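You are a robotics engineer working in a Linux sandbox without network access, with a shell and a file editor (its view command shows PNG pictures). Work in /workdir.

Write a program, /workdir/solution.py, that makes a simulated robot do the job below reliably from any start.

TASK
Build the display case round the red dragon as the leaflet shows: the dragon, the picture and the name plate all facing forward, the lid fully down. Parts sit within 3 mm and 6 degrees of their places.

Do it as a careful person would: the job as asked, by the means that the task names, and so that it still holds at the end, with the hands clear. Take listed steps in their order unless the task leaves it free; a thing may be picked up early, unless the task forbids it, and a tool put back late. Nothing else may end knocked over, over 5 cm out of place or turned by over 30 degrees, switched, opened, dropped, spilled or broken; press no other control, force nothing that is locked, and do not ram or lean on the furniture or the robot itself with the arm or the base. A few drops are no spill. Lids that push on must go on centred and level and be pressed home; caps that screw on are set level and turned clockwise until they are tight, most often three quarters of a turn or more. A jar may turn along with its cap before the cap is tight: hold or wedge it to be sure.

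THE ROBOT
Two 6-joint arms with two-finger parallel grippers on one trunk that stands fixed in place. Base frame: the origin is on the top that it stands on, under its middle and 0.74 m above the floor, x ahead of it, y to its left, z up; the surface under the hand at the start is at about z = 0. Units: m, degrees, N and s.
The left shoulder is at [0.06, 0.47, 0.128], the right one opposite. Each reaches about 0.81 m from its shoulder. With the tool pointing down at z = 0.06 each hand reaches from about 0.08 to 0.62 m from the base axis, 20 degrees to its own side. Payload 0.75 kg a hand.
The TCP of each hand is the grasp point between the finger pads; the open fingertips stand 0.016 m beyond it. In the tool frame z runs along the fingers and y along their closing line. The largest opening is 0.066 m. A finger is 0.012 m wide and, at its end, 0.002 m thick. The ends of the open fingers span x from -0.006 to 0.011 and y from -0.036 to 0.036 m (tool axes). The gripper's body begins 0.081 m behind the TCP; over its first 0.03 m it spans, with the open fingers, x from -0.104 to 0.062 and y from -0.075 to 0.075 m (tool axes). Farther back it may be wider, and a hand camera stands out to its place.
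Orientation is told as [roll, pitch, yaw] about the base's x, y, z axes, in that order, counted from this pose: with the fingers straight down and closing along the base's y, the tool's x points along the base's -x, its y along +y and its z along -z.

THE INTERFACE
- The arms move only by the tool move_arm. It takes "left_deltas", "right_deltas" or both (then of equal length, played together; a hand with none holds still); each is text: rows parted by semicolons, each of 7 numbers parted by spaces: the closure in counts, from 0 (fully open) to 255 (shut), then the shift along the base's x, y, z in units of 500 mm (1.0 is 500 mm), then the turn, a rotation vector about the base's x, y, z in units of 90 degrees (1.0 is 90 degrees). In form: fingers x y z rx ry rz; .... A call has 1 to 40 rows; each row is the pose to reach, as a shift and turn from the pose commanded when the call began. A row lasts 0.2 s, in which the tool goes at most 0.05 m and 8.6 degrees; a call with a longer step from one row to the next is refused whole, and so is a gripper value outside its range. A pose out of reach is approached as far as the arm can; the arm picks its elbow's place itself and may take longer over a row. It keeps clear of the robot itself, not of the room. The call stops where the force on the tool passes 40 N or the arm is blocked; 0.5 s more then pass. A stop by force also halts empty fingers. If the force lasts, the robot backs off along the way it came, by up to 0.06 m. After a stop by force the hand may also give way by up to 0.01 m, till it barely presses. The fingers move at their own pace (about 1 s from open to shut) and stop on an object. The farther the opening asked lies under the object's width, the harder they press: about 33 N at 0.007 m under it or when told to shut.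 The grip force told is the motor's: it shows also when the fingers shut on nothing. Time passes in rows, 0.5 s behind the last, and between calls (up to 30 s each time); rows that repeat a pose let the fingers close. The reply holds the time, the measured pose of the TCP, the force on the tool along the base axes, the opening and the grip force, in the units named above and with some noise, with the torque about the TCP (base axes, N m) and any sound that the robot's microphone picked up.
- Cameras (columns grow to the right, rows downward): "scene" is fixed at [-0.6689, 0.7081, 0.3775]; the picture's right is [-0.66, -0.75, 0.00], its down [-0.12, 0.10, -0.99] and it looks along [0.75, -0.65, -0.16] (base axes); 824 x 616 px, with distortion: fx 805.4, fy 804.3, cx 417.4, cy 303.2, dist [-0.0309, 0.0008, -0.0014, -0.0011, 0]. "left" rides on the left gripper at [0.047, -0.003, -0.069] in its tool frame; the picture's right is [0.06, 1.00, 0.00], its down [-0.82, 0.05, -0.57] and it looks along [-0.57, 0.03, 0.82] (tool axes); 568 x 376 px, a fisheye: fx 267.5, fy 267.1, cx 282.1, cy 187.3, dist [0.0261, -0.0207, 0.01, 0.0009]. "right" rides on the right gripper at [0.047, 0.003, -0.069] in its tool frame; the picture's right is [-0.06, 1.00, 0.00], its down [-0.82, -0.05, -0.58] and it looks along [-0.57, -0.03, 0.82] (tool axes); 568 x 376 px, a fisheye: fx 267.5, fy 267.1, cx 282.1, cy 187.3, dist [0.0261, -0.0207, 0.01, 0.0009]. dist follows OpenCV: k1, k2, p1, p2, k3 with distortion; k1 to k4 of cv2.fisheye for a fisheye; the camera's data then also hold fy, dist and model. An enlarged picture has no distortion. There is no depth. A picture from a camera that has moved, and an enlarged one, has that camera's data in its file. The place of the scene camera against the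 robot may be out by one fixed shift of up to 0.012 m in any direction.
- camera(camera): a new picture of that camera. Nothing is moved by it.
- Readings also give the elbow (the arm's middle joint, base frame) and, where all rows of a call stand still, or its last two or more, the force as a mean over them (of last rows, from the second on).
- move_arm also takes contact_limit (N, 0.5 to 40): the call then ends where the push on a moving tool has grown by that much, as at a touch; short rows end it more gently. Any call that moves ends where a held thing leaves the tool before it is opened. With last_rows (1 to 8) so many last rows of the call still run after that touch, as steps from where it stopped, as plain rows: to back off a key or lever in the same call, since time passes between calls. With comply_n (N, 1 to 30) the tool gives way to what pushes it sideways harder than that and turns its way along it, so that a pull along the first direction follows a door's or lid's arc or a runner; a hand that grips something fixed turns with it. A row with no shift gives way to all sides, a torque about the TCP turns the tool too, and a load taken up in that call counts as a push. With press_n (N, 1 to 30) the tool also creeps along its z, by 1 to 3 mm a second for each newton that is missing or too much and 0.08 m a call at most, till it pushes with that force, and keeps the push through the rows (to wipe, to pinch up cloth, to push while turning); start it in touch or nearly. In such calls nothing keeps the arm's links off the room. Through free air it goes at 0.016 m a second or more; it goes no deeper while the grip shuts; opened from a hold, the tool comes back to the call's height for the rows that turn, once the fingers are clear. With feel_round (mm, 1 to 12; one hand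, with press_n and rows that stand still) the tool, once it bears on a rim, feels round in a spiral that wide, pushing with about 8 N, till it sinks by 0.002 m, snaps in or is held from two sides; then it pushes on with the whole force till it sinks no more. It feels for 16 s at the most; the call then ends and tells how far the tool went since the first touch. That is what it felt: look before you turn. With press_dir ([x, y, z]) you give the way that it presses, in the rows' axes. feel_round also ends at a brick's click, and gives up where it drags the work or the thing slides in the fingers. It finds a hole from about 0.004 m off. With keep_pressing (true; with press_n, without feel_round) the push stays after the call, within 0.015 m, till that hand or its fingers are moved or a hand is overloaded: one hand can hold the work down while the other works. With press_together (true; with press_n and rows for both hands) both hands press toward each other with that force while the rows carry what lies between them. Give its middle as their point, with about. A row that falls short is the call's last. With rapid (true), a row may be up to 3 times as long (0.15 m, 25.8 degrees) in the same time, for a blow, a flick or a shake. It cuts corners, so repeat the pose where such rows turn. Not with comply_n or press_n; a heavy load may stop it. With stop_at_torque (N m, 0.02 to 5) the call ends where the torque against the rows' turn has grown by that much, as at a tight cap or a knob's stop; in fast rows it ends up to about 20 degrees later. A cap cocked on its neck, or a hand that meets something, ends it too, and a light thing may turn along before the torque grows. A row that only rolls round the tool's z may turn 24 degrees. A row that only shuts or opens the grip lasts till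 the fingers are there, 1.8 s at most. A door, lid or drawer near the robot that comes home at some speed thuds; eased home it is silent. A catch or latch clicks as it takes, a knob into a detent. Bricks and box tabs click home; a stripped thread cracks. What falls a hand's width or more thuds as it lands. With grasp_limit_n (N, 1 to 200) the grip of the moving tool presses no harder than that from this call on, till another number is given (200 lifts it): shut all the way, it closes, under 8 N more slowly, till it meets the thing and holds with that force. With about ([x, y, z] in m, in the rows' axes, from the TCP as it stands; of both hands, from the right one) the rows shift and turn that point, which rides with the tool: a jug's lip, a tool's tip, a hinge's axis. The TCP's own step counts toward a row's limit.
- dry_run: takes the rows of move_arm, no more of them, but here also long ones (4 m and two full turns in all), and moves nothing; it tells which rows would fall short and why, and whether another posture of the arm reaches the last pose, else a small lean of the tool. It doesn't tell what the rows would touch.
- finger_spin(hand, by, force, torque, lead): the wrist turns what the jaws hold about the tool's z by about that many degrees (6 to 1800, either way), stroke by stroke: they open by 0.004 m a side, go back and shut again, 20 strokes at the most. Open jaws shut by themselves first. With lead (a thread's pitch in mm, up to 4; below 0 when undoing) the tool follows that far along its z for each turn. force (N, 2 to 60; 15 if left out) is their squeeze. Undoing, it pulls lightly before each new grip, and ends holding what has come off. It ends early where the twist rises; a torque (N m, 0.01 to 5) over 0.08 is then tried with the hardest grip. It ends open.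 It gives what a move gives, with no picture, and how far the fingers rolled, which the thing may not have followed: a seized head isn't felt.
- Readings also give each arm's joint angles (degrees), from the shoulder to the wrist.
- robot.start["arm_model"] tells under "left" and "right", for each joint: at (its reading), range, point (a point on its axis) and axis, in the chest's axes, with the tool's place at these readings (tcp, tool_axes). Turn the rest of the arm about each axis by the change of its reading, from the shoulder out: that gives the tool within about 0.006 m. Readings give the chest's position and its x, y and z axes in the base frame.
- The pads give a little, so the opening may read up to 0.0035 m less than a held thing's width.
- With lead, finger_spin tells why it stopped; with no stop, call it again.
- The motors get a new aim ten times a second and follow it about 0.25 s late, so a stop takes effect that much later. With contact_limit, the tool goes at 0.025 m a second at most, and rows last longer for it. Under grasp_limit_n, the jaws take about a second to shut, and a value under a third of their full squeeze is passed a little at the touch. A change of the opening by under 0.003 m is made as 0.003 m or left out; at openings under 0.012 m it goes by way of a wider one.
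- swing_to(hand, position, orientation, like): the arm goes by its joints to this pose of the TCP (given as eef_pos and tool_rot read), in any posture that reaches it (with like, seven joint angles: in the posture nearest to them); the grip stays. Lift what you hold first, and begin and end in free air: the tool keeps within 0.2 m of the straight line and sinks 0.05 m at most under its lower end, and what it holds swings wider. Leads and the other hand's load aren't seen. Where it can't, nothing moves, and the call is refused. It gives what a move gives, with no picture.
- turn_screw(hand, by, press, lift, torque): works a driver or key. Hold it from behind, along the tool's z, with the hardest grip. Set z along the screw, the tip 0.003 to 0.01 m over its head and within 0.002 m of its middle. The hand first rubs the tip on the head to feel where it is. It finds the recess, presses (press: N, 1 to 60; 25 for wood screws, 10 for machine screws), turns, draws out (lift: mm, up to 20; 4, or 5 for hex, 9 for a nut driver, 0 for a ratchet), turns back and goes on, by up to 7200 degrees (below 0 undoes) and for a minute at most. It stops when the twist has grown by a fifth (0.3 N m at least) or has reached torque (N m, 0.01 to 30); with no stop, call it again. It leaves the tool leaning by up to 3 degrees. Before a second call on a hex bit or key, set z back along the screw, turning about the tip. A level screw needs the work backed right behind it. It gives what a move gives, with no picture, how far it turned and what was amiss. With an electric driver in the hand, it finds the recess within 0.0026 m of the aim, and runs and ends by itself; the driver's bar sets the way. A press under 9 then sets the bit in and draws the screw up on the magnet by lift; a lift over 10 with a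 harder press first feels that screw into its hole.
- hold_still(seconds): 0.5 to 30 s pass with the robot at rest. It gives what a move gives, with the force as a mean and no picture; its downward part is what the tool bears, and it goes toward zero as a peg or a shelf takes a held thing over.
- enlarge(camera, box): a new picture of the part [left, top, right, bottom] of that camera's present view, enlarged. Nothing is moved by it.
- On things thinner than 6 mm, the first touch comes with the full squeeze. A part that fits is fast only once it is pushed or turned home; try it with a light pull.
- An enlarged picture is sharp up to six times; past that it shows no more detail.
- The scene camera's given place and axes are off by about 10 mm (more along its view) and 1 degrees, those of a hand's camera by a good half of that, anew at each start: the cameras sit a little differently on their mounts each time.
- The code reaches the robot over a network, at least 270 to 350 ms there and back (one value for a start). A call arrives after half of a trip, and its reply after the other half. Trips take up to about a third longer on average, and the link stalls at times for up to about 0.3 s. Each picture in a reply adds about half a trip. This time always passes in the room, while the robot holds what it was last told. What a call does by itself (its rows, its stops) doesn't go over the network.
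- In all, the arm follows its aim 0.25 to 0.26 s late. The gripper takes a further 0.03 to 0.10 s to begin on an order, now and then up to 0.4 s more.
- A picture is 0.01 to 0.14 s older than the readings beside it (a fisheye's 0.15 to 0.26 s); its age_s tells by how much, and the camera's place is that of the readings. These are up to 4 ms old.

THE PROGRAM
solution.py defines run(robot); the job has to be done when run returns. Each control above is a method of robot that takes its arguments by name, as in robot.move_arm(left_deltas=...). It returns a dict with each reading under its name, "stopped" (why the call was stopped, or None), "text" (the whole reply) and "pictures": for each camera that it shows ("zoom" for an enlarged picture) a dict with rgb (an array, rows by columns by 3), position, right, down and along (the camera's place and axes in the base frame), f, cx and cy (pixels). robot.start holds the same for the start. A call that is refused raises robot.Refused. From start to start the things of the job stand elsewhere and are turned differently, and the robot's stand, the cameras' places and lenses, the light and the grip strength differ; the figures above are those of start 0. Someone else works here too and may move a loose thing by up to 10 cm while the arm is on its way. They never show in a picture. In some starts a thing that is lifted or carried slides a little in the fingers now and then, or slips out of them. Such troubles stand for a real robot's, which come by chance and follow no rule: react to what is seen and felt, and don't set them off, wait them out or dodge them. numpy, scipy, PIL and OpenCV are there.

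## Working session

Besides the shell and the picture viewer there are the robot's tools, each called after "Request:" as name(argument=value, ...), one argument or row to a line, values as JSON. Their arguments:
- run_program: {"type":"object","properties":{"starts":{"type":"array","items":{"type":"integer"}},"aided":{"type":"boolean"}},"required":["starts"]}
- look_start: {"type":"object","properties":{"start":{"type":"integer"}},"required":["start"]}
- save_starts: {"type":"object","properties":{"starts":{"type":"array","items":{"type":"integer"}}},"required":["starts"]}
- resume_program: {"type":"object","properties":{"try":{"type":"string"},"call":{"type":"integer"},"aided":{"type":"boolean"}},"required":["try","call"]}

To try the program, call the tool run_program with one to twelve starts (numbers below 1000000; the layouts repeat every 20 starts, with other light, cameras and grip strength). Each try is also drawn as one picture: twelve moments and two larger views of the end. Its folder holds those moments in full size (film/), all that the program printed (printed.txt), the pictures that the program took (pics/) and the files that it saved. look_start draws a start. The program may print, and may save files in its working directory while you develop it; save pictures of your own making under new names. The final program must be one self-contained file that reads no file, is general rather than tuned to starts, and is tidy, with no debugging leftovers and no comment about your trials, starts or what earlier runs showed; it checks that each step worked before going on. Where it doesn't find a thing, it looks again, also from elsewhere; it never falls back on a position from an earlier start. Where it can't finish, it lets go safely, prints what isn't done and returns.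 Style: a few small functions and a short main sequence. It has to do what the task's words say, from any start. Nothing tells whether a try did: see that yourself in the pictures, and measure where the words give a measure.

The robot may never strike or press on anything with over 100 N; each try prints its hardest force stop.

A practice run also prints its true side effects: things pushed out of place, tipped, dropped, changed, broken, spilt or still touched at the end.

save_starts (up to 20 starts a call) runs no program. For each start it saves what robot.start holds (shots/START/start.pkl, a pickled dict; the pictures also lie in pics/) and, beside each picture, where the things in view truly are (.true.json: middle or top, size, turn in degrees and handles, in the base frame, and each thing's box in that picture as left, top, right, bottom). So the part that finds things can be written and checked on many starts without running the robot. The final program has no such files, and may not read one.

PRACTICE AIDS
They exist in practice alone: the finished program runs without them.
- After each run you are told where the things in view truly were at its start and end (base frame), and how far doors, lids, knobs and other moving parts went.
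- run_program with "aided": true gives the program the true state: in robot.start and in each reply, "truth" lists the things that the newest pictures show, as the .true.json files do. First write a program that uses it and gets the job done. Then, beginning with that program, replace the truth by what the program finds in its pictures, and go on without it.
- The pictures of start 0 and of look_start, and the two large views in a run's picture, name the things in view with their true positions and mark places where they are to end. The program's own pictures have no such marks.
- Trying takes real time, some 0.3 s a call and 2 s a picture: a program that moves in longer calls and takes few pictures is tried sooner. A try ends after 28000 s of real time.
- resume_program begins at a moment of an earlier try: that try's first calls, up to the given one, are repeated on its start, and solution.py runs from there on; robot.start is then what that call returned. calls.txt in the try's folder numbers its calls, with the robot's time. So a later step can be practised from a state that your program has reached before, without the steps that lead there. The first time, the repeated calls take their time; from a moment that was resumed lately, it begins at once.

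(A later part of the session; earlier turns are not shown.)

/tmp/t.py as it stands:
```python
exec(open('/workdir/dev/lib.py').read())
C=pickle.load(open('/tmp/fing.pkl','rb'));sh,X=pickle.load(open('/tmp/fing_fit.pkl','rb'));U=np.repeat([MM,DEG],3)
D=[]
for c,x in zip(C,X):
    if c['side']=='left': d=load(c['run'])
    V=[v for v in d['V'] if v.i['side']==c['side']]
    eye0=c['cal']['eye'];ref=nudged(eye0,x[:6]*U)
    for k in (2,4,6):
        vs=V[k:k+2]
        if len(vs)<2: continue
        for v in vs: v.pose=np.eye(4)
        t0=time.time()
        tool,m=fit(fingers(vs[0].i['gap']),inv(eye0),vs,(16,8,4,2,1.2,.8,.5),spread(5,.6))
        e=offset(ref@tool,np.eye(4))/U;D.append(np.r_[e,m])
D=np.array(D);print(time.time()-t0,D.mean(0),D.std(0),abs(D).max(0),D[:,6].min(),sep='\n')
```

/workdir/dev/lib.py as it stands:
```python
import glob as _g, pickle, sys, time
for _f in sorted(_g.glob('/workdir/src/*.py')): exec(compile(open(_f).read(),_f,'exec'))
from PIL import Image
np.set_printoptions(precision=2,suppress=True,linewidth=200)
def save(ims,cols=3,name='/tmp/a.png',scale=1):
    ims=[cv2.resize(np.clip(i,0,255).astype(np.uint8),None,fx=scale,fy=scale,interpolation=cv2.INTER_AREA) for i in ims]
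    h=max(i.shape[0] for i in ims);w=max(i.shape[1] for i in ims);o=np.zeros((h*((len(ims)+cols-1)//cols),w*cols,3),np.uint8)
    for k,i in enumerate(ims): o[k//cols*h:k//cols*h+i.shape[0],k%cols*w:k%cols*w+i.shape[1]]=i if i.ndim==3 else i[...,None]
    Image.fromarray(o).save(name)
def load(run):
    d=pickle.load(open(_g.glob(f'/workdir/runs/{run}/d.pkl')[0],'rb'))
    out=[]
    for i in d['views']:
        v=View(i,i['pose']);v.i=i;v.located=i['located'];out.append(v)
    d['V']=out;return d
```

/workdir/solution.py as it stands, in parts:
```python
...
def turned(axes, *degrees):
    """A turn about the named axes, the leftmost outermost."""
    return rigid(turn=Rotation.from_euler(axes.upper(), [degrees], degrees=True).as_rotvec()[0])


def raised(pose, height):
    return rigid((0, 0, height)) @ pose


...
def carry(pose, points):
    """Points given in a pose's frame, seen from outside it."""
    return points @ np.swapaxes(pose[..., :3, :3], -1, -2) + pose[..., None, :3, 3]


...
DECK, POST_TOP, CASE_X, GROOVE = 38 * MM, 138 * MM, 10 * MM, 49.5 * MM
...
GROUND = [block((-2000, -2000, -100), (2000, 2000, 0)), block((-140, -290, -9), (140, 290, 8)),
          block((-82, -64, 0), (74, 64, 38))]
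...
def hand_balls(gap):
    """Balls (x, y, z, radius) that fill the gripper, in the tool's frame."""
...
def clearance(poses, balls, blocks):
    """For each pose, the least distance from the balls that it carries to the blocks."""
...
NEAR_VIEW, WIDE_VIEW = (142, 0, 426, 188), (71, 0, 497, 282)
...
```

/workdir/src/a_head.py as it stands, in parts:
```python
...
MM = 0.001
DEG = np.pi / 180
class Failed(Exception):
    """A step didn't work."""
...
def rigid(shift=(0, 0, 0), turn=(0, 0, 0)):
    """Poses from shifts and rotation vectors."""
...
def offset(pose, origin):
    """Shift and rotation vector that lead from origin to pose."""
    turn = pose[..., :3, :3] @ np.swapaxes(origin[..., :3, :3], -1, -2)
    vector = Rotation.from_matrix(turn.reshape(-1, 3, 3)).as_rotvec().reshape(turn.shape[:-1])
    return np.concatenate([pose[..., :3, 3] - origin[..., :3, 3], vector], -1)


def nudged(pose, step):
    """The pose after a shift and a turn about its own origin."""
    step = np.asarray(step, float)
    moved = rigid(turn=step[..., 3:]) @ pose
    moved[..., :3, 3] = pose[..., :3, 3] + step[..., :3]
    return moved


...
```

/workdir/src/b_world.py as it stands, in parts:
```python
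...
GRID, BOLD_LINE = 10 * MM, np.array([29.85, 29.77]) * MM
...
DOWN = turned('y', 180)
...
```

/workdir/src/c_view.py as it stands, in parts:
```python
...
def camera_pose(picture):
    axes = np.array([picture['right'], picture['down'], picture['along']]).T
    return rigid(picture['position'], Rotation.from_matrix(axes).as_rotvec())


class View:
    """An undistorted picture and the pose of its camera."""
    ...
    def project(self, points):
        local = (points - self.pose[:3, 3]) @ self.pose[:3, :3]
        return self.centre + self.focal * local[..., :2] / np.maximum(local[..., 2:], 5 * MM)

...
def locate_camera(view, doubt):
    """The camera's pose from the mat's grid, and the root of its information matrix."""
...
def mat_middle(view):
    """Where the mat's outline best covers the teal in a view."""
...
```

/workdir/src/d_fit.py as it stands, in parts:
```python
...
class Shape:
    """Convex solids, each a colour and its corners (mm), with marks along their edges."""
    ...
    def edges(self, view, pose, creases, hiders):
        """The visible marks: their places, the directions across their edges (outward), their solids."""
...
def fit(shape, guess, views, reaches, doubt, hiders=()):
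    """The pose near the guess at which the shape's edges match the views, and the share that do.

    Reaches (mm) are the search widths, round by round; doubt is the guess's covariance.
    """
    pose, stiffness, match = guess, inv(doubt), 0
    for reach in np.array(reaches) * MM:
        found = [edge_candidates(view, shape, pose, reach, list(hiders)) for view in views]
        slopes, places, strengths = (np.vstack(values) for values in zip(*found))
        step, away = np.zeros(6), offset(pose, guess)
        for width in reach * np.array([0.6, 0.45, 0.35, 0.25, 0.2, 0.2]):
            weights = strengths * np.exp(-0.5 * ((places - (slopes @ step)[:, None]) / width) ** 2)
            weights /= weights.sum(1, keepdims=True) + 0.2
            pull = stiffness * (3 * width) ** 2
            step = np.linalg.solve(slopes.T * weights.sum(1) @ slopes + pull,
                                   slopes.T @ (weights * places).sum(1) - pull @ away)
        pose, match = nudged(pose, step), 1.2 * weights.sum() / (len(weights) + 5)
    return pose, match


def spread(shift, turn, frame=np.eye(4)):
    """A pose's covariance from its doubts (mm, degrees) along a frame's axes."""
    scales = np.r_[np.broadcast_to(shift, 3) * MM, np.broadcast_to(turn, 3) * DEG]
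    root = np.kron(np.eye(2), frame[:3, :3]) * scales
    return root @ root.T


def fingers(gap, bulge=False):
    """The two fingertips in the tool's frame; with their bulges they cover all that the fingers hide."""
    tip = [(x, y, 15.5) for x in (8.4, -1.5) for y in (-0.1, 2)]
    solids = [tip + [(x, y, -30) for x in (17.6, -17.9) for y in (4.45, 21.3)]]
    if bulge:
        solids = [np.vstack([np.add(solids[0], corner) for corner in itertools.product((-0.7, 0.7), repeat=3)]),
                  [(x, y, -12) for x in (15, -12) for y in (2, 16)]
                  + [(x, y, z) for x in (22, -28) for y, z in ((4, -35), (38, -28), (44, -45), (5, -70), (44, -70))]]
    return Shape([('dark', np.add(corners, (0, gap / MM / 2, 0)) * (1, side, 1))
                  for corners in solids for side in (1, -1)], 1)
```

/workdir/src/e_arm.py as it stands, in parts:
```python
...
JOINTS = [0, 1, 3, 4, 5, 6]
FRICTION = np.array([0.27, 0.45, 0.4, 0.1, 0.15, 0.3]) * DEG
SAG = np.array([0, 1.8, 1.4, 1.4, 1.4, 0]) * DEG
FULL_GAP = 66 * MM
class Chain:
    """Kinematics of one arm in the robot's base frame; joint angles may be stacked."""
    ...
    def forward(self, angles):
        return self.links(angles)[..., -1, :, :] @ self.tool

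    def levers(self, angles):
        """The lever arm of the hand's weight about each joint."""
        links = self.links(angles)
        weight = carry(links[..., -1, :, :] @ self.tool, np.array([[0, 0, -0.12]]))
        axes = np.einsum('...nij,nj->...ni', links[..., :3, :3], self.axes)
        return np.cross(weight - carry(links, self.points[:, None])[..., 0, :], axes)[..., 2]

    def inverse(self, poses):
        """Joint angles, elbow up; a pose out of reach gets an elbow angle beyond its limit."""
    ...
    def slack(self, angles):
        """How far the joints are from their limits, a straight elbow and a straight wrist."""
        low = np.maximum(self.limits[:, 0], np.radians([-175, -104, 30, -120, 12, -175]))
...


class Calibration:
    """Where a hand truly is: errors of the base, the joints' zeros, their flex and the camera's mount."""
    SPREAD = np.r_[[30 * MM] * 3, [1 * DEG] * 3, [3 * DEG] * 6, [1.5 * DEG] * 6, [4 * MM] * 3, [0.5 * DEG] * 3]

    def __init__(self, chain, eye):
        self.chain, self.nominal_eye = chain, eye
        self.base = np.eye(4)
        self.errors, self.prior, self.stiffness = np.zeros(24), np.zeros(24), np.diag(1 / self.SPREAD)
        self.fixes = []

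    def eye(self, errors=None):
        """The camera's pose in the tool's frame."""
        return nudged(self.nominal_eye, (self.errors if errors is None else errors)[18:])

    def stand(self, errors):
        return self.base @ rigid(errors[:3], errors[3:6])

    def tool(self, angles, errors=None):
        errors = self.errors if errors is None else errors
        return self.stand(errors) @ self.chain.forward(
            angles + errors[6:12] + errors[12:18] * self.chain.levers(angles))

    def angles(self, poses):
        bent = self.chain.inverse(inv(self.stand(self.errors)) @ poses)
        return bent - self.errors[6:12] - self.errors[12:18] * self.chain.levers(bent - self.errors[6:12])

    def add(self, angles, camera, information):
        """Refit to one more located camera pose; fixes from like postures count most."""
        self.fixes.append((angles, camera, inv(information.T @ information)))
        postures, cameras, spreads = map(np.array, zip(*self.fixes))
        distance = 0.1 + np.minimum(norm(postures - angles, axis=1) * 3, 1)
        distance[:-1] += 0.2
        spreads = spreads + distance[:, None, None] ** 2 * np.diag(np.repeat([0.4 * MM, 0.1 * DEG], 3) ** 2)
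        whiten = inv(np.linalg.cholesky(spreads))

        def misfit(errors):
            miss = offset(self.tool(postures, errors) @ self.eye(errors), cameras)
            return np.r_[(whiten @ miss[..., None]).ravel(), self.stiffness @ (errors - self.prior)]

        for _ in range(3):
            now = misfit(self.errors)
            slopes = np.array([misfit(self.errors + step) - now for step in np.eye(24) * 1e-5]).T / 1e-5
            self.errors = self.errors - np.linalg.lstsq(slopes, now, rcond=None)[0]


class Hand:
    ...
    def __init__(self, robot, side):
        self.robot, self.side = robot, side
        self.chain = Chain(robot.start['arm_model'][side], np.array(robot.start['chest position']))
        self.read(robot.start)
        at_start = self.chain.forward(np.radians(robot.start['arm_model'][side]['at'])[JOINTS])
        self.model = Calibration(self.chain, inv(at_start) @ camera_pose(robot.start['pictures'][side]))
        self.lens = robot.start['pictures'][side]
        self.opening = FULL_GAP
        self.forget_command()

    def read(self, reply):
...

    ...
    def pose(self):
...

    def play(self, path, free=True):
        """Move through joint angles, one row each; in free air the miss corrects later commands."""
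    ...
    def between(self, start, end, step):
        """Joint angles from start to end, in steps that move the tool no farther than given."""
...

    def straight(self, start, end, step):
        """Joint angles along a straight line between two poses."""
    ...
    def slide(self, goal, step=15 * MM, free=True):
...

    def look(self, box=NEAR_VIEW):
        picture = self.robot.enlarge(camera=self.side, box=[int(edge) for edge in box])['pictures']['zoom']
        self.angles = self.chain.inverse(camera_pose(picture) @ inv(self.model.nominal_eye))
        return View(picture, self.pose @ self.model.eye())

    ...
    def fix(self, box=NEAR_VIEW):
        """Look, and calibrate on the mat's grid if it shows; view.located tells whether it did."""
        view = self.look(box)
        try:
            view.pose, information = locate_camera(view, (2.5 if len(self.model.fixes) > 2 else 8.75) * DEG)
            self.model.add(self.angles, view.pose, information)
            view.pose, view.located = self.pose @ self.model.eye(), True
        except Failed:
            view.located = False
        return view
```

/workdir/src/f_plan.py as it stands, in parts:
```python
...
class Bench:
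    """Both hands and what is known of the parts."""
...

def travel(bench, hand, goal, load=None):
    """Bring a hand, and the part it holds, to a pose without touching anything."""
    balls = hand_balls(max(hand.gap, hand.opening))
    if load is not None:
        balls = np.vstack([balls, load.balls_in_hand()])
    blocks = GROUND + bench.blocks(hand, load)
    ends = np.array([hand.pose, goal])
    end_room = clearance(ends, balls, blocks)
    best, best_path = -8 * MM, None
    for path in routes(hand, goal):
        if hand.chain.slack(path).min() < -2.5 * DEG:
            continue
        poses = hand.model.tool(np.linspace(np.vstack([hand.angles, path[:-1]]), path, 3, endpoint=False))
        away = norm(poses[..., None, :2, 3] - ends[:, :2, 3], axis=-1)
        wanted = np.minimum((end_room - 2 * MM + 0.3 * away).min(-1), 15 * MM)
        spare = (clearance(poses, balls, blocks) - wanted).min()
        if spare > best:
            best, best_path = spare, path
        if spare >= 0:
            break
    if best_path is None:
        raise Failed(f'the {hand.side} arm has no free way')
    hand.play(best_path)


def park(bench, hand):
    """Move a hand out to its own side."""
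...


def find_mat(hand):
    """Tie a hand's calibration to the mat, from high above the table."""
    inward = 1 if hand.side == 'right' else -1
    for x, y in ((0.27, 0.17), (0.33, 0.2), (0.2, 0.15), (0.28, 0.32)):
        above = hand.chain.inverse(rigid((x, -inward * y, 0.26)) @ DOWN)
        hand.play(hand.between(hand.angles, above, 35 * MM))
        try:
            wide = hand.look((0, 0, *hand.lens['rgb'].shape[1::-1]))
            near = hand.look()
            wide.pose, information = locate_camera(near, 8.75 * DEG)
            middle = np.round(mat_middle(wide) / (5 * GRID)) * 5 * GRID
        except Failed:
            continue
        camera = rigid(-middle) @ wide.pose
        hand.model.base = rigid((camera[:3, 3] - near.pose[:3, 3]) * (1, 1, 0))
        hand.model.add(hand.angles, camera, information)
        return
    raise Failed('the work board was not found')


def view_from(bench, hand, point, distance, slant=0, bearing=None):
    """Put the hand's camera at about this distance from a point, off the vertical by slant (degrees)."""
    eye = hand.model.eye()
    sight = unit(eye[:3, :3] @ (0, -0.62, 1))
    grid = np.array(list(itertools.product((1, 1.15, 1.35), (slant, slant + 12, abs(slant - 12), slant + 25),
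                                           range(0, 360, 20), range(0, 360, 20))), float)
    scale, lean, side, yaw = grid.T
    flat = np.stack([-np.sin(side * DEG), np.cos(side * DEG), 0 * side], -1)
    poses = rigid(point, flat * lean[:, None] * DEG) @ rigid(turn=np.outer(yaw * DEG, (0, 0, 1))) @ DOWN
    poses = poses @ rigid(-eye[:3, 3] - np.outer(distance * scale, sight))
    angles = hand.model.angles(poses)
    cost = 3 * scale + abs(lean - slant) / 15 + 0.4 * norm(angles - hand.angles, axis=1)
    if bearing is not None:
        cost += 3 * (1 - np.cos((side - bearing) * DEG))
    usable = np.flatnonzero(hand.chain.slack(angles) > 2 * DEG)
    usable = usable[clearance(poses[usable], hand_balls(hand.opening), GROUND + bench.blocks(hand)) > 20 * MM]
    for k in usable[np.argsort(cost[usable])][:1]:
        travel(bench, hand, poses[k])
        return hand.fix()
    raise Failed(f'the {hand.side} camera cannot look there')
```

```bash
cd /workdir && cat >> dev/lib.py <<'E'
U6=np.repeat([MM,DEG],3)
def draw(v,shape,pose,im=None,col=(0,255,0),hiders=(),creases=True,gamma=.7):
    im=(255*(v.rgb/255.)**gamma).astype(np.uint8) if im is None else im
    p,_,_=shape.edges(v,pose,creases,list(hiders)+v.hiders)
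    for x,y in v.project(p).round().astype(int): im[y,x]=col
    return im
E
cat >> /tmp/t.py <<'E'
print(np.percentile(abs(D),90,axis=0))
print(D[np.argsort(-abs(D[:,2]))[:4]],np.argsort(-abs(D[:,2]))[:4])
save([draw(v,fingers(.066),tool) for v in vs],2,scale=1.4)
E
rm -f /tmp/a.png; python3 /tmp/t.py
```

```text
0.023165464401245117
[ 0.01  0.02 -0.12  0.03  0.09  0.03  0.6 ]
[0.23 0.25 0.66 0.21 0.08 0.15 0.05]
[2.45 2.61 6.79 0.49 0.34 1.11 0.68]
0.3807175019132028
[0.09 0.12 0.5  0.31 0.18 0.18 0.65]
[[-2.45  2.61  6.79 -0.49 -0.11  1.11  0.39]
 [ 0.14 -0.14 -0.7  -0.25  0.05 -0.16  0.61]
 [ 0.22  0.15 -0.7   0.3  -0.25  0.18  0.39]
 [ 0.22  0.22 -0.67  0.48  0.    0.35  0.4 ]] [99 18 93 95]
```

View /tmp/a.png

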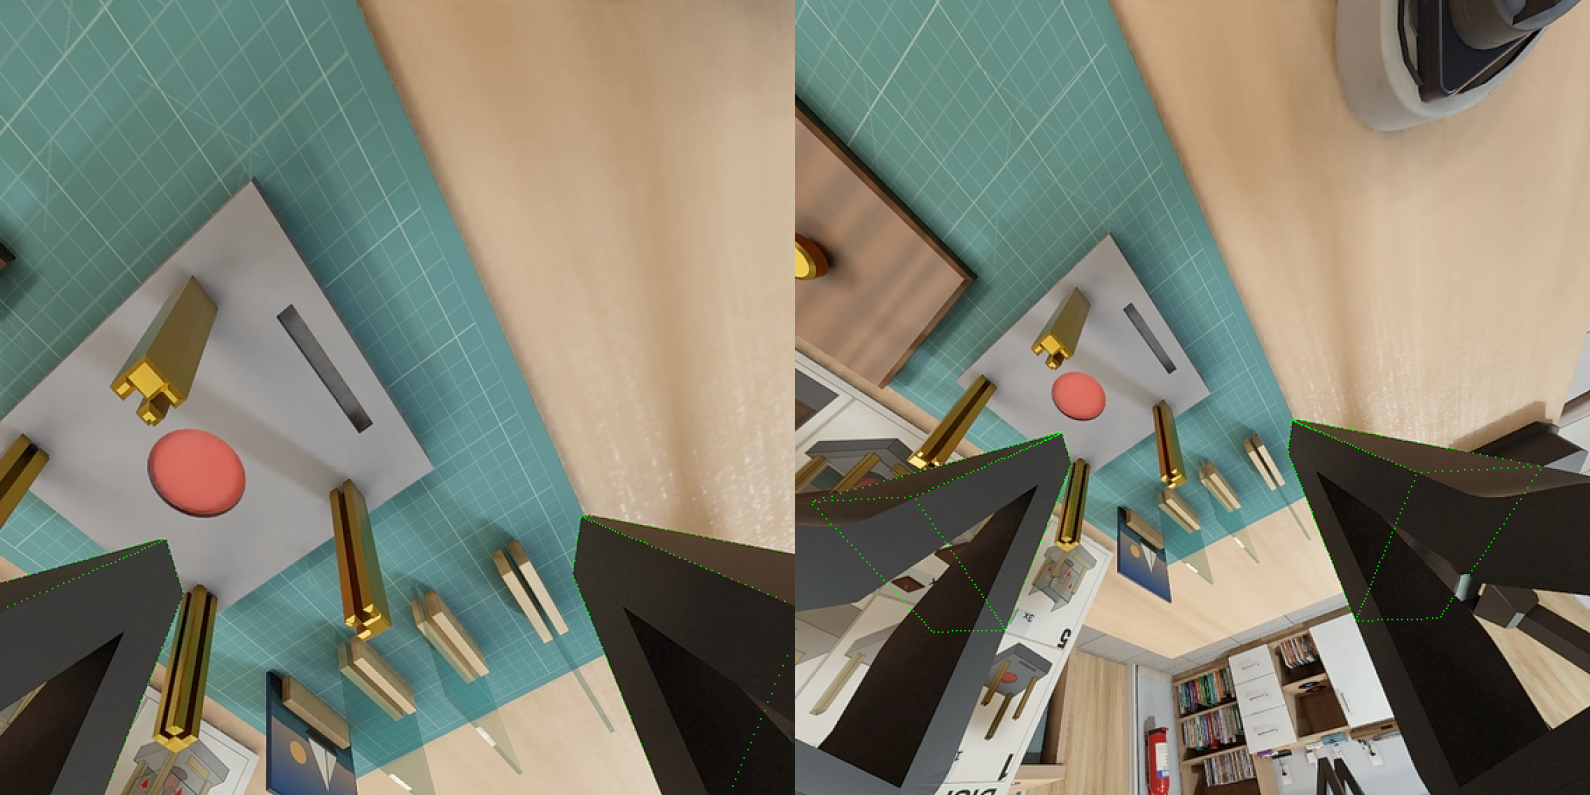

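```bash
cd /workdir && python3 - <<'E'
p='/workdir/src/d_fit.py';s=open(p).read()
i=s.index('def fingers(')
s=s[:i]+'''def finger_pair(solids, gap):
    return Shape([('dark', np.add(corners, (0, gap / MM / 2, 0)) * (1, side, 1))
                  for corners in solids for side in (1, -1)], 1 if len(solids) == 1 else 50)


FINGERTIP = [[(x, y, 15.5) for x in (8.4, -1.5) for y in (-0.1, 2)] + [(15.2, 16.2, -18), (-21.5, 5.45, -40)]]
FINGER_BULK = [[(x, y, 16.3) for x in (9.2, -2.3) for y in (-0.7, 3)]
               + [(x, y, -30) for x in (18.5, -19) for y in (3.8, 22.5)],
               [(x, y, -15) for x in (15, -12) for y in (3, 16)]
               + [(x, y, z) for x in (22, -30) for y, z in ((4, -35), (36, -28), (44, -45), (5, -70), (44, -70))]]


'''
s=s.replace('(3 * width) ** 2','(2 * width) ** 2')
open(p,'w').write(s)
p='/workdir/src/e_arm.py';s=open(p).read()
s=s.replace('''    """Where a hand truly is: errors of the base, the joints' zeros, their flex and the camera's mount."""
    SPREAD = np.r_[[30 * MM] * 3, [1 * DEG] * 3, [3 * DEG] * 6, [1.5 * DEG] * 6, [4 * MM] * 3, [0.5 * DEG] * 3]

    def __init__(self, chain, eye):
        self.chain, self.nominal_eye = chain, eye
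        self.base = np.eye(4)
        self.errors, self.prior, self.stiffness = np.zeros(24), np.zeros(24), np.diag(1 / self.SPREAD)
        self.fixes = []

    def eye(self, errors=None):
        """The camera's pose in the tool's frame."""
        return nudged(self.nominal_eye, (self.errors if errors is None else errors)[18:])

    def stand(self, errors):
        return self.base @ rigid(errors[:3], errors[3:6])

    def tool(self, angles, errors=None):
        errors = self.errors if errors is None else errors
        return self.stand(errors) @ self.chain.forward(
            angles + errors[6:12] + errors[12:18] * self.chain.levers(angles))

    def angles(self, poses):
        bent = self.chain.inverse(inv(self.stand(self.errors)) @ poses)
''','''    """Where a hand truly is: errors of the base, the joints' zeros, their flex and the gripper's seat."""
    SPREAD = np.r_[[30 * MM] * 3, [1 * DEG] * 3, [3 * DEG] * 6, [1.5 * DEG] * 6, [0.7 * MM] * 3, [0.3 * DEG] * 3]

    def __init__(self, chain):
        self.chain, self.base, self.errors, self.fixes = chain, np.eye(4), np.zeros(24), []

    def ends(self, errors):
        return self.base @ rigid(errors[:3], errors[3:6]), rigid(errors[18:21], errors[21:])

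    def tool(self, angles, errors=None):
        errors = self.errors if errors is None else errors
        stand, seat = self.ends(errors)
        return stand @ self.chain.forward(angles + errors[6:12] + errors[12:18] * self.chain.levers(angles)) @ seat

    def angles(self, poses):
        stand, seat = self.ends(self.errors)
        bent = self.chain.inverse(inv(stand) @ poses @ inv(seat))
''')
s=s.replace('def add(self, angles, camera, information):','def add(self, angles, eye, camera, information):')
s=s.replace('@ self.eye(errors), cameras)','@ eye, cameras)').replace('self.stiffness @ (errors - self.prior)]','errors / self.SPREAD]')
s=s.replace('''        self.model = Calibration(self.chain, inv(at_start) @ camera_pose(robot.start['pictures'][side]))
        self.lens = robot.start['pictures'][side]
''','''        self.model = Calibration(self.chain)
        self.lens = robot.start['pictures'][side]
        self.eye = self.told_eye = inv(at_start) @ camera_pose(self.lens)
''')
s=s.replace('self.model.nominal_eye','self.told_eye').replace('self.model.eye()','self.eye').replace('self.model.add(self.angles, view.pose','self.model.add(self.angles, self.eye, view.pose')
s=s.replace('return View(picture, self.pose @ self.eye)','return View(picture, self.pose @ self.eye, [(finger_pair(FINGER_BULK, self.gap), self.pose)])')
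open(p,'w').write(s)
p='/workdir/src/f_plan.py';s=open(p).read()
i=s.index('def find_mat');j=s.index('def view_from')
s=s[:i]+'''def find_fingers(hand, views):
    """Find the camera's true place on the gripper from the fingertips in its pictures."""
    for view in views:
        view.pose, view.hiders = np.eye(4), []
    tool, match = fit(finger_pair(FINGERTIP, hand.gap), inv(hand.told_eye), views,
                      (16, 16, 8, 4, 2, 1.2, 0.8, 0.5, 0.4), spread(5, 0.6))
    if match < 0.5:
        raise Failed('the fingertips are unclear')
    hand.eye = inv(tool)


def calibrate(hand):
    """Tie a hand's fingers to its camera and its camera to the mat, from high above the table."""
    inward = 1 if hand.side == 'right' else -1
    views = [hand.look(), hand.look(WIDE_VIEW)]
    for x, y in ((0.27, 0.17), (0.33, 0.2), (0.2, 0.15), (0.28, 0.32)):
        above = hand.chain.inverse(rigid((x, -inward * y, 0.26)) @ DOWN)
        hand.play(hand.between(hand.angles, above, 35 * MM))
        try:
            whole, near = hand.look((0, 0, *hand.lens['rgb'].shape[1::-1])), hand.look()
            views += [near, hand.look(WIDE_VIEW)]
            whole.pose, information = locate_camera(near, 8.75 * DEG)
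            camera = rigid(-np.round(mat_middle(whole) / (5 * GRID)) * 5 * GRID) @ whole.pose
            find_fingers(hand, views)
        except Failed:
            continue
        hand.model.base = rigid((camera - hand.pose @ hand.eye)[:3, 3] * (1, 1, 0))
        hand.model.add(hand.angles, hand.eye, camera, information)
        return
    raise Failed(f'the {hand.side} camera could not be calibrated')


'''+s[j:].replace('hand.model.eye()','hand.eye')
open(p,'w').write(s)
E
sed -i "s/fingers(vs\[0\].i\['gap'\])/finger_pair(FINGERTIP,vs[0].i['gap'])/; s/fingers(.066)/finger_pair(FINGERTIP,.066)/; s/(16,8,4,2,1.2,.8,.5)/(16,16,8,4,2,1.2,.8,.5,.4)/" /tmp/t.py && python3 /tmp/t.py
cat > /tmp/u.py <<'E'
exec(open('/workdir/dev/lib.py').read())
# fit SAG / FRICTION
for run in ('010_start0','010_start3','010_start6','010_start9','011_start12','011_start15'):
  d=load(run)
  for side in ('right',):
    ch=Chain(d['start']['arm_model'][side],np.array(d['start']['chest position']))
    M=[m for m in d['moves'] if m[0]==side]
    q0=np.radians(d['start']['arm_model'][side]['at'])[JOINTS]
    from scipy.optimize import least_squares
    def f(x):
        c=ch.forward(q0+x[:6]*DEG);r=[]
        for _,dl,dr,q in M:
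            c=nudged(c,dl);r.append((ch.inverse(c)-(q+x[6:12]*DEG*dr-x[12:18]*DEG*ch.levers(q)+x[18:]*DEG))/DEG)
        return np.r_[np.ravel(r),x[:6]*.05,(x[6:12]-FRICTION/DEG)*.1,x[12:18]*.02,x[18:]*.2]
    s=least_squares(f,np.zeros(24));print(run,s.x.reshape(4,6).round(2).tolist(),s.fun[:-24].reshape(-1,6).std(0))
E
python3 /tmp/u.py
```

```text
0.028656721115112305
[-0.01  0.04  0.03  0.02 -0.03  0.05  0.64]
[0.46 0.41 1.23 0.11 0.07 0.28 0.03]
[3.53 3.2  9.43 0.63 0.34 2.15 0.7 ]
0.5249146035968685
[0.09 0.05 0.41 0.11 0.12 0.08 0.67]
[[-3.53  3.2   9.43  0.63  0.15  2.15  0.56]
 [-3.49  3.18  9.31  0.62  0.15  2.13  0.59]
 [ 0.26  0.16 -0.73 -0.05  0.34  0.32  0.52]
 [ 0.15 -0.04 -0.69  0.03 -0.08 -0.01  0.59]] [95 93 94 18]
010_start0 [[-0.29, -0.66, -0.23, -0.04, -0.21, 0.0], [0.2, 0.56, 0.61, 0.01, 0.1, 0.28], [-0.0, 3.9, 1.8, 9.27, 1.46, 0.01], [-0.32, 0.82, 0.17, -0.12, -0.19, 0.0]] [0.12 0.19 0.16 0.17 0.17 0.12]
010_start3 [[-0.18, -0.78, -0.37, 0.0, -0.01, 0.05], [0.12, 0.66, 0.57, 0.1, 0.12, 0.17], [-0.0, 4.62, 1.19, 5.94, 8.2, -0.0], [-0.21, 1.18, -0.16, -0.06, -0.04, -0.0]] [0.09 0.17 0.3  0.11 0.24 0.11]
010_start6 [[-0.04, -0.8, -0.71, -0.12, -0.01, 0.08], [0.22, 0.46, 0.56, 0.12, 0.14, 0.28], [-0.0, 3.02, 0.91, 7.11, 8.43, -0.02], [-0.16, 0.5, -0.3, -0.06, -0.11, -0.01]] [0.13 0.19 0.14 0.15 0.13 0.16]
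010_start9 [[-0.12, -0.73, 0.25, -0.06, -0.33, -0.17], [0.26, 0.66, 0.6, 0.04, 0.17, 0.36], [0.0, 4.01, 0.75, 6.61, 2.44, 0.0], [-0.01, 0.81, 0.14, -0.32, -0.48, 0.02]] [0.18 0.18 0.27 0.1  0.22 0.18]
011_start12 [[-0.02, -1.05, -0.15, 0.2, -0.32, 0.04], [0.24, 0.58, 0.54, 0.1, 0.15, 0.29], [-0.0, 3.47, 2.4, 11.53, 3.95, -0.02], [-0.05, 0.45, 0.22, 0.15, -0.1, -0.0]] [0.12 0.19 0.22 0.17 0.15 0.18]
011_start15 [[0.05, -0.94, -0.47, -0.28, 0.33, -0.25], [0.21, 0.68, 0.54, 0.01, 0.16, 0.32], [0.0, 3.56, 3.14, 8.48, -6.41, 0.01], [0.26, 0.39, 0.23, -0.23, 0.38, 0.02]] [0.17 0.25 0.34 0.16 0.27 0.22]
```

```bash
cd /workdir && sed -i 's/^FRICTION = .*/FRICTION = np.array([0.22, 0.55, 0.5, 0.07, 0.14, 0.28]) * DEG/; s/^SAG = .*/SAG = np.array([0, 3.2, 1.7, 7, 3, 0]) * DEG/' src/e_arm.py && cat > /tmp/t2.py <<'E'
exec(open('/workdir/dev/lib.py').read())
C=pickle.load(open('/tmp/fing.pkl','rb'));sh,X=pickle.load(open('/tmp/fing_fit.pkl','rb'))
c=C[31];print(c['run'],c['side'],X[31],c['cal']['errors'][18:]/U6)
d=load(c['run']);V=[v for v in d['V'] if v.i['side']==c['side']];ims=[]
for k in (2,4):
    vs=V[k:k+2]
    for v in vs: v.pose=np.eye(4)
    tool,m=fit(finger_pair(FINGERTIP,.066),inv(c['cal']['eye']),vs,(16,16,8,4,2,1.2,.8,.5,.4),spread(5,.6));print(offset(inv(tool),c['cal']['eye'])/U6,m)
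    ims+=[draw(v,finger_pair(FINGERTIP,.066),tool)[250:] for v in vs]
save(ims,2,scale=1.3)
E
rm -f /tmp/a.png; python3 /tmp/t2.py
```

```text
011_start15 right [ 4.2   2.48 -2.11  0.67 -0.07  2.22 -0.48] [  8.16  -3.73 -10.39  -0.19  -0.27   0.03]
[  7.91  -3.62 -11.28   0.04  -0.21   0.09] 0.5871926509011658
[ 4.39  2.1  -1.07  0.71 -0.41  1.91] 0.5249146035968685
```

View /tmp/a.png

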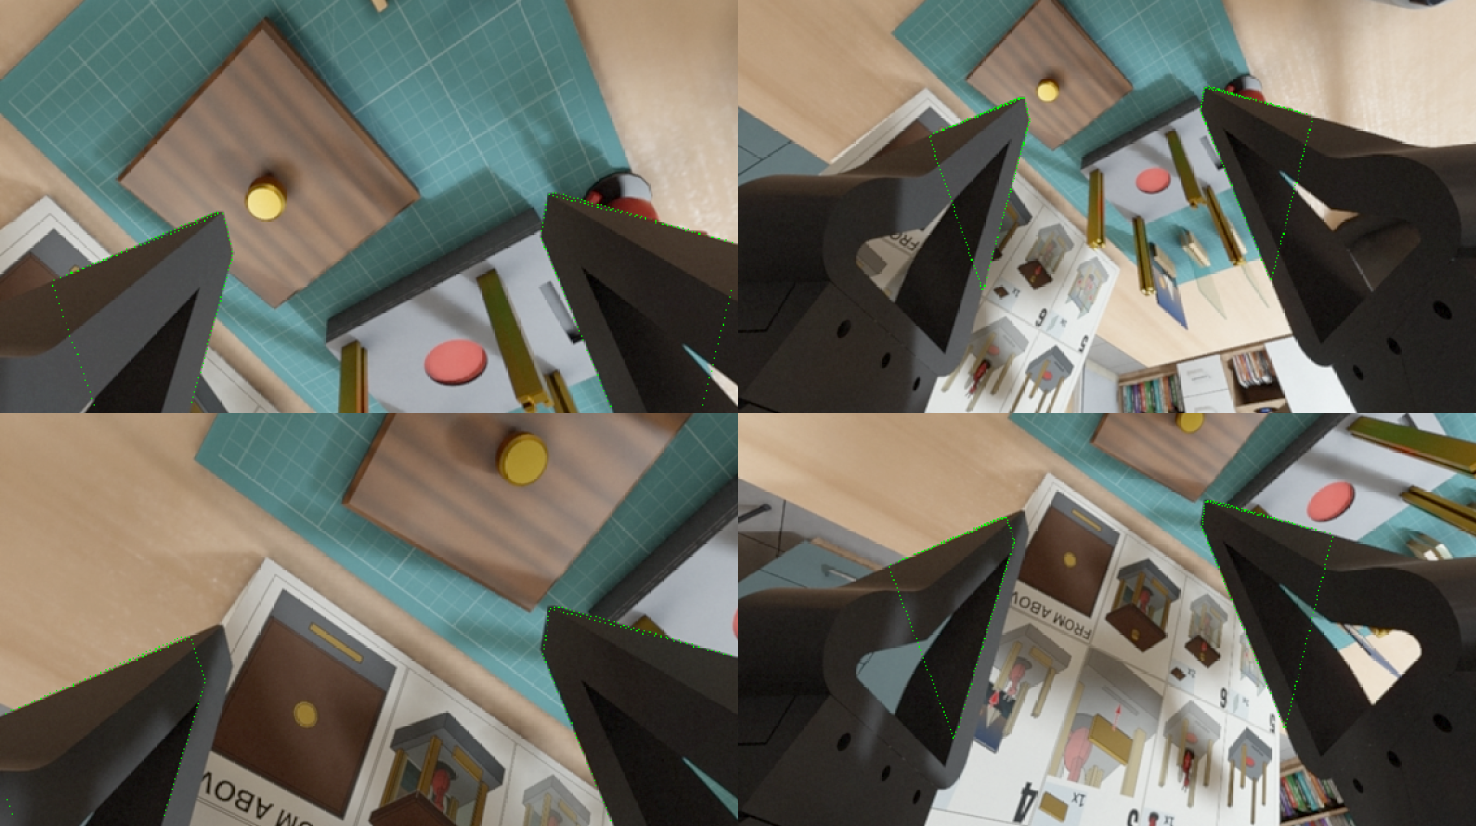

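```bash
cd /workdir && python3 - <<'E'
p='/workdir/src/d_fit.py';s=open(p).read()
s=s.replace('''def spread(''','''def best_fit(shape, guesses, *rest):
    return max((fit(shape, guess, *rest) for guess in guesses), key=lambda found: found[1])


def spread(''')
open(p,'w').write(s)
p='/workdir/src/f_plan.py';s=open(p).read()
s=s.replace('''    tool, match = fit(finger_pair(FINGERTIP, hand.gap), inv(hand.told_eye), views,
                      (16, 16, 8, 4, 2, 1.2, 0.8, 0.5, 0.4), spread(5, 0.6))
''','''    guesses = inv(hand.told_eye) @ rigid([(-0.7 * z * MM, y * MM, z * MM) for y in (-4, 4) for z in (-9, 0, 9)])
    tool, match = best_fit(finger_pair(FINGERTIP, hand.gap), guesses, views,
                           (14, 8, 4, 2, 1.2, 0.8, 0.5, 0.4), spread(5, 0.6))
''')
s=s.replace('''    for k in usable[np.argsort(cost[usable])][:1]:
        travel(bench, hand, poses[k])
        return hand.fix()
''','''    for k in usable[np.argsort(cost[usable])][:60:6]:
        path = free_way(bench, hand, poses[k])
        if path is not None:
            hand.play(path)
            return hand.fix()
''')
s=s.replace('''def travel(bench, hand, goal, load=None):
    """Bring a hand, and the part it holds, to a pose without touching anything."""
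    balls = hand_balls(max(hand.gap, hand.opening))
    if load is not None:
        balls = np.vstack([balls, load.balls_in_hand()])
    blocks = GROUND + bench.blocks(hand, load)
''','''def free_way(bench, hand, goal):
    """A path that brings a hand, and the part it holds, to a pose without touching anything."""
    balls = hand_balls(max(hand.gap, hand.opening))
    if hand.load is not None:
        balls = np.vstack([balls, hand.load.balls(hand.hold)])
    blocks = GROUND + bench.blocks(hand, hand.load)
''')
s=s.replace('''    if best_path is None:
        raise Failed(f'the {hand.side} arm has no free way')
    hand.play(best_path)
''','''    return best_path


def travel(bench, hand, goal):
    path = free_way(bench, hand, goal)
    if path is None:
        raise Failed(f'the {hand.side} arm has no free way')
    hand.play(path)
''')
open(p,'w').write(s)
p='/workdir/src/e_arm.py';s=open(p).read()
s=s.replace("        self.opening = FULL_GAP\n","        self.opening, self.load, self.hold = FULL_GAP, None, None\n")
s=s.replace('''    def look(self''','''    def approach(self, goal, back=10 * MM, free=True):
        """Come down to a pose with every joint moving one way, so that its friction is known."""
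        path = np.array(self.straight(raised(goal, back), goal, back / 3.5))
        start = self.model.angles(raised(goal, back))
        self.play([start + np.sign(start - path[-1]) * 0.25 * DEG] * 2 + [start, *path], free)

    def look(self''',1)
open(p,'w').write(s)
E
cat > dev/watch.py <<'E'
import pickle
class Watch:
    """dev wrapper: keeps truth, logs odd replies, scene close-ups"""
    def __init__(s,robot):
        s.robot=robot;s.start=robot.start;s.Refused=robot.Refused;s.truth=robot.start.get('truth',[]);s.rec=[];s.last=None
        b=[t for t in s.truth if t['name']=='work board'];s.B=np.array(b[0]['centre'])*[1,1,0] if b else None
    def __getattr__(s,n):
        def f(**k):
            r=getattr(s.robot,n)(**k);s.last=r
            if r.get('truth'): s.truth=r['truth']
            for key in r:
                if 'reach' in key or 'sound' in key or 'heard' in key: print('REPLY',key,r[key])
            return r
        return f
    def scene(s,point,radius,tag=''):
        p=s.start['pictures']['scene'];l=carry(inv(camera_pose(p)),(np.array(point)+s.B)[None])[0]
        c=np.array([p['cx'],p['cy']])+p['f']*l[:2]/l[2];h=max(p['f']*radius/l[2],52)*np.array([1.33,1])
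        c=np.clip(c,h,np.array([824,616])-h)
        z=s.enlarge(camera='scene',box=[int(x) for x in (*(c-h),*(c+h))])['pictures']['zoom']
        s.keep(View(z,rigid(-s.B)@camera_pose(z)),tag=tag,side='scene')
    def keep(s,v,**i):
        s.rec.append(dict(i,rgb=v.rgb.astype(np.uint8),f=v.focal,cx=v.centre[0],cy=v.centre[1],pose=v.pose,located=getattr(v,'located',None),truth=s.truth))
        print('pic',len(s.rec)-1,i.get('side'),i.get('tag'),getattr(v,'located',''))
    def own(s,h,v,tag): s.keep(v,tag=tag,side=h.side,tool=h.pose,gap=h.gap,hold=h.hold)
    def dump(s): pickle.dump(dict(B=s.B,views=s.rec),open('d.pkl','wb'))
U6=np.repeat([MM,DEG],3);np.set_printoptions(precision=2,suppress=True,linewidth=200)
E
cat > dev/exp1.py <<'E'
class Thing:
    def __init__(s,pose,lo,hi): s.pose,s.lo,s.hi=pose,lo,hi
    def block(s): return block(s.lo,s.hi,s.pose)
    def balls(s,hold):
        g=np.array(list(itertools.product(*[np.linspace(a,b,int((b-a)/10)+2) for a,b in zip(s.lo,s.hi)])))*MM
        return np.c_[carry(hold,g),np.full(len(g),1*MM)]
TIP=np.array([3.45,0,15])*MM
def run(robot):
    W=Watch(robot);bench=Bench(W);L,R=bench.hands
    try:
        panes=[Thing(rigid((x*MM,.185,.008))@turned('y',-1),(-1.5,-47.5,0),(1.5,47.5,99)) for x in (90,30,-30,-90)]
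        bench.parts=list(panes)
        for t in W.truth:
            if t['name']=='dragon figurine': bench.parts.append(Thing(rigid(t['centre']-W.B),(-30,-30,-40),(30,30,42)))
        for h in bench.hands: calibrate(h);print(offset(h.eye,h.told_eye)/U6)
        park(bench,R);h=L
        for p,d,s,b in (((0,0,.04),.24,10,90),((0,.185,.05),.22,25,150),((0,.185,.05),.22,0,None)): view_from(bench,L,np.array(p),d,s,b)
        for n,(pane,yaw) in enumerate(zip(panes,(0,-90,90,180))):
            place=rigid((CASE_X,0,DECK))@turned('z',yaw)@rigid((GROOVE,0,0));opts=[]
            for sym,flip,lean in itertools.product((0,) if n==0 else (0,180),(90,-90),range(-40,41,5)):
                grip=rigid((0,0,.081))@turned('x',lean)@turned('z',flip)@DOWN@rigid(-TIP);goal=place@turned('z',sym)
                ps=np.array([pane.pose@grip,raised(pane.pose@grip,.11),raised(goal@grip,.125),goal@grip])
                sl=h.chain.slack(h.model.angles(ps)).min();cl=clearance(ps,hand_balls(.016),GROUND+bench.blocks(h,pane)).min()
                opts.append((abs(lean)/10+max(0,8-sl/DEG)+max(0,5-cl/MM),sym,flip,lean,sl/DEG,cl/MM,grip,goal))
            o=min(opts,key=lambda o:o[0]);print('PANE',n,np.array(o[:6]));grip,goal=o[6:]
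            h.opening=.02
            travel(bench,h,raised(pane.pose@grip,.035));W.own(h,h.fix(),'prepick')
            h.approach(raised(pane.pose@grip,.025));h.slide(pane.pose@grip,8*MM);print('at',offset(h.pose,pane.pose@grip)/U6)
            h.fingers(0);W.own(h,h.fix(),'shut');print('shut',h.gap,offset(h.pose,pane.pose@grip)/U6)
            if n==0: W.scene(pane.pose[:3,3]+(0,0,.07),.06,'shut')
            hold=inv(h.pose)@pane.pose;e=offset(hold@rigid((0,0,.081)),inv(grip)@rigid((0,0,.081)))*[1,0,1,0,1,0]
            h.load,h.hold=pane,nudged(inv(grip)@rigid((0,0,.081)),e)@rigid((0,0,-.081))
            h.slide(raised(h.pose,.04),10*MM)
            top=raised(goal,.1)
            travel(bench,h,raised(top,.015)@inv(h.hold));before=h.pose;W.own(h,h.fix(),'hover');print('fix moved',offset(h.pose@h.hold,before@h.hold)/U6)
            W.own(h,h.look(WIDE_VIEW),'hoverwide')
            tests=[[(2.5,0),(1.5,0),(-1.5,0),(0,1.2),(0,-1.2)],[(0,2.5),(-2.5,0),(1,0),(-1,0)],[],[]][n]+[(0,0)]
            for dx,dy in tests:
                t=top@rigid((dx*MM,dy*MM,0))
                for _ in range(2): h.approach(raised(t,.004)@inv(h.hold))
                a=offset(inv(top)@h.pose@h.hold,np.eye(4))/U6
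                h.play(h.straight(raised(t,.004)@inv(h.hold),raised(t,-.006)@inv(h.hold),2*MM),False)
                print('try',dx,dy,a,'->',offset(inv(top)@h.pose@h.hold,np.eye(4))/U6,W.last['left_contact_force'])
                if n<2: W.scene(top[:3,3]+(0,0,.02),.06,f'try {dx} {dy}')
                if (dx,dy)!=(0,0): h.slide(raised(h.pose,.014),5*MM,False)
            W.own(h,h.fix(),'in')
            if (h.pose@h.hold)[2,3]>POST_TOP-.003: print('blocked');break
            h.play(h.straight(raised(t,-.006)@inv(h.hold),raised(goal,-.002)@inv(h.hold),6*MM),False)
            print('down',offset(h.pose@h.hold,goal)/U6,W.last['left_contact_force'])
            h.fingers(.014);h.load=None;pane.pose=goal;h.slide(raised(h.pose,.04),10*MM)
            W.own(h,h.fix(),'after')
        park(bench,L);W.scene((0,0,.09),.1,'end')
    except Failed as e: print('FAILED',e)
    finally: W.dump()
E
cat src/*.py dev/watch.py dev/exp1.py > solution.py
```

```text
(no output)
```

Request:
run_program(
  starts=[6],
  aided=true,
)

```text
start 6: the program ran to its end; ended at 242 s after 142 calls; force stops 0; side effects: none; picture: runs/012_start6/film.png
truly, at the start (base frame, m): dragon figurine middle [0.077, -0.108, 0.044], turned -108.0 degrees; name plate middle [0.133, -0.176, 0.02], turned -66.0 degrees; backdrop panel middle [0.329, 0.23, 0.058], turned -90.0 degrees; acrylic pane middle [0.269, 0.23, 0.058], turned -90.0 degrees; acrylic pane middle [0.209, 0.23, 0.058], turned -90.0 degrees; acrylic pane middle [0.149, 0.23, 0.058], turned -90.0 degrees; case lid middle [0.259, -0.153, 0.025], turned -99.0 degrees; display case leaflet middle [0.505, 0.026, 0.133], turned -90.0 degrees; case plinth middle [0.236, 0.045, 0.073], turned -90.0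 degrees; work board middle [0.24, 0.045, 0.016], turned -90.0 degrees
truly, at the end (base frame, m): dragon figurine middle [0.077, -0.108, 0.044], turned -108.0 degrees; name plate middle [0.133, -0.176, 0.02], turned -66.0 degrees; backdrop panel middle [0.3, 0.045, 0.088], turned -90.0 degrees; acrylic pane middle [0.25, -0.005, 0.088], turned 180.0 degrees; acrylic pane middle [0.25, 0.095, 0.088], turned 0.0 degrees; acrylic pane middle [0.2, 0.045, 0.088], turned -90.0 degrees; case lid middle [0.259, -0.153, 0.025], turned -99.0 degrees
 [-0.22  1.84  3.02  0.07  0.2  -0.07] -> [ 0.33  0.76 -3.36 -0.3  -0.05 -0.03] [7.7, -11.2, 4.6]
pic 8 scene try 0 1.2 
try 0 -1.2 [-0.57 -0.14  3.24  0.17  0.02  0.04] -> [ 0.42 -0.56 -1.33 -0.29 -0.24 -0.  ] [6.7, -12.6, 7.7]
pic 9 scene try 0 -1.2 
try 0 0 [-0.01 -0.57  3.48 -0.03  0.    0.24] -> [ 0.03  0.61 -5.5  -0.02 -0.11  0.27] [7.7, -14.5, 4.5]
pic 10 scene try 0 0 
pic 11 left in True
down [-0.07 -0.19  1.02 -0.47  0.06 -0.23] [0.1, 0.1, 3.7]
pic 12 left after True
PANE 1 [ 2.    0.   90.   20.    8.55 19.58]
pic 13 left prepick True
at [ 0.69  0.    0.32 -0.14 -0.05  0.03]
pic 14 left shut True
shut 0.002 [-0.02  0.59 -2.61  0.18  0.13  0.04]
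pic 15 left hover True
fix moved [-0.11 -0.19 -0.45 -0.02  0.01 -0.08]
pic 16 left hoverwide 
try 0 2.5 [-0.88  2.68  0.19 -0.22  0.27  0.22] -> [ 0.3   3.38 -0.22  0.26 -0.54 -0.02] [4.4, -14.8, 7.6]
pic 17 scene try 0 2.5 
try -2.5 0 [-1.85  0.01  4.27  0.01 -0.1   0.29] -> [-1.99  0.45  0.7   0.27 -0.63 -0.26] [4.0, -14.5, 7.3]
pic 18 scene try -2.5 0 
try 1 0 [ 1.88 -0.62  4.26  0.01 -0.   -0.06] -> [ 0.83  0.03 -5.73  0.1  -0.09 -0.17] [4.9, -18.8, 5.2]
pic 19 scene try 1 0 
try -1 0 [-0.86  0.17  3.14 -0.01  0.09  0.26] -> [-0.58 -0.18 -4.91  0.02 -0.39  0.02] [4.7, -17.5, 5.5]
pic 20 scene try -1 0 
try 0 0 [ 0.67 -0.05  1.91  0.13 -0.27 -0.09] -> [-0.68 -0.27 -4.19 -0.12  0.08 -0.1 ] [3.5, -15.2, 3.2]
pic 21 scene try 0 0 
pic 22 left in True
down [-0.03 -0.65  0.93 -0.28  0.19 -0.19] [-0.2, -2.2, 3.3]
pic 23 left after True
PANE 2 [ 0.    0.   90.    0.   19.16 25.15]
pic 24 left prepick True
at [ 0.54 -0.2  -0.03  0.17  0.09 -0.03]
pic 25 left shut True
shut 0.002 [ 0.87 -0.25 -0.87  0.15 -0.12 -0.08]
pic 26 left hover True
fix moved [-0.24 -0.21 -0.55  0.03 -0.04 -0.22]
pic 27 left hoverwide 
try 0 0 [-0.2   0.58  4.16 -0.04 -0.15 -0.25] -> [ 0.09 -0.13 -5.87  0.15 -0.02  0.19] [5.7, -11.9, 4.0]
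pic 28 left in True
down [-0.36 -0.33  0.19 -0.16  0.09 -0.11] [0.2, -1.4, 5.0]
pic 29 left after True
PANE 3 [  0.   180.   -90.     0.    16.47  25.15]
pic 30 left prepick True
at [-0.41 -0.67 -0.74  0.11  0.03  0.06]
pic 31 left shut True
shut 0.002 [ 0.1  -0.09 -1.41  0.21 -0.1   0.11]
pic 32 left hover True
fix moved [-0.1   0.31 -0.3   0.03 -0.05  0.01]
pic 33 left hoverwide 
try 0 0 [ 0.11  0.16  3.82 -0.06  0.23  0.09] -> [ 0.35 -0.32 -3.38 -0.42 -0.21  0.01] [3.8, -10.4, 4.2]
pic 34 left in True
down [ 0.48 -0.43  0.06 -0.23 -0.23  0.05] [0.3, 0.2, 3.3]
pic 35 left after True
pic 36 scene end
```

```bash
cd /workdir && head -22 runs/012_start6/printed.txt; cat > dev/show.py <<'E'
exec(open('/workdir/dev/lib.py').read())
# show.py run cols scale idx...
V=load(sys.argv[1])['V'];ims=[]
for k in map(int,sys.argv[4:]):
    im=(255*(V[k].rgb/255.)**.75).astype(np.uint8)
    if im.shape[1]>600: im=np.ascontiguousarray(im[24:592,128:696])
    cv2.putText(im,f"{k} {V[k].i.get('tag')}",(5,20),0,.7,(255,0,255),2);ims.append(im)
save(ims,int(sys.argv[2]),scale=float(sys.argv[3]))
E
rm -f /tmp/a.png; python3 dev/show.py 012_start6 4 0.8 1 2 3 4 13 15 16 17 26 27 28 36
```

```text
[-7.2   0.06  3.73  0.17  0.2  -0.61]
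[ 1.71 -2.83 -0.31  0.3   0.36 -0.09]
PANE 0 [ 0.5   0.   90.   -5.   14.18 22.27]
pic 0 left prepick True
at [ 0.55  0.02 -0.81  0.09  0.24  0.17]
pic 1 left shut True
shut 0.002 [ 0.72 -0.11 -0.93  0.04  0.11  0.18]
pic 2 scene shut 
pic 3 left hover True
fix moved [ 0.56 -0.98 -0.02 -0.04 -0.19  0.01]
pic 4 left hoverwide 
try 2.5 0 [ 2.   -0.11  1.73 -0.03  0.19  0.03] -> [ 3.65  0.3   0.4  -0.64 -0.59  0.1 ] [7.7, -12.4, 8.3]
pic 5 scene try 2.5 0 
try 1.5 0 [ 1.88  0.    3.58 -0.   -0.11  0.05] -> [ 1.58 -0.09 -2.31 -0.39 -0.26  0.09] [7.6, -12.4, 6.7]
pic 6 scene try 1.5 0 
try -1.5 0 [-1.84 -0.44  3.86 -0.14  0.18 -0.17] -> [-0.19  0.98 -5.26 -0.09 -0.23  0.07] [9.1, -14.2, 5.6]
pic 7 scene try -1.5 0 
try 0 1.2 [-0.22  1.84  3.02  0.07  0.2  -0.07] -> [ 0.33  0.76 -3.36 -0.3  -0.05 -0.03] [7.7, -11.2, 4.6]
pic 8 scene try 0 1.2 
try 0 -1.2 [-0.57 -0.14  3.24  0.17  0.02  0.04] -> [ 0.42 -0.56 -1.33 -0.29 -0.24 -0.  ] [6.7, -12.6, 7.7]
pic 9 scene try 0 -1.2 
try 0 0 [-0.01 -0.57  3.48 -0.03  0.    0.24] -> [ 0.03  0.61 -5.5  -0.02 -0.11  0.27] [7.7, -14.5, 4.5]
```

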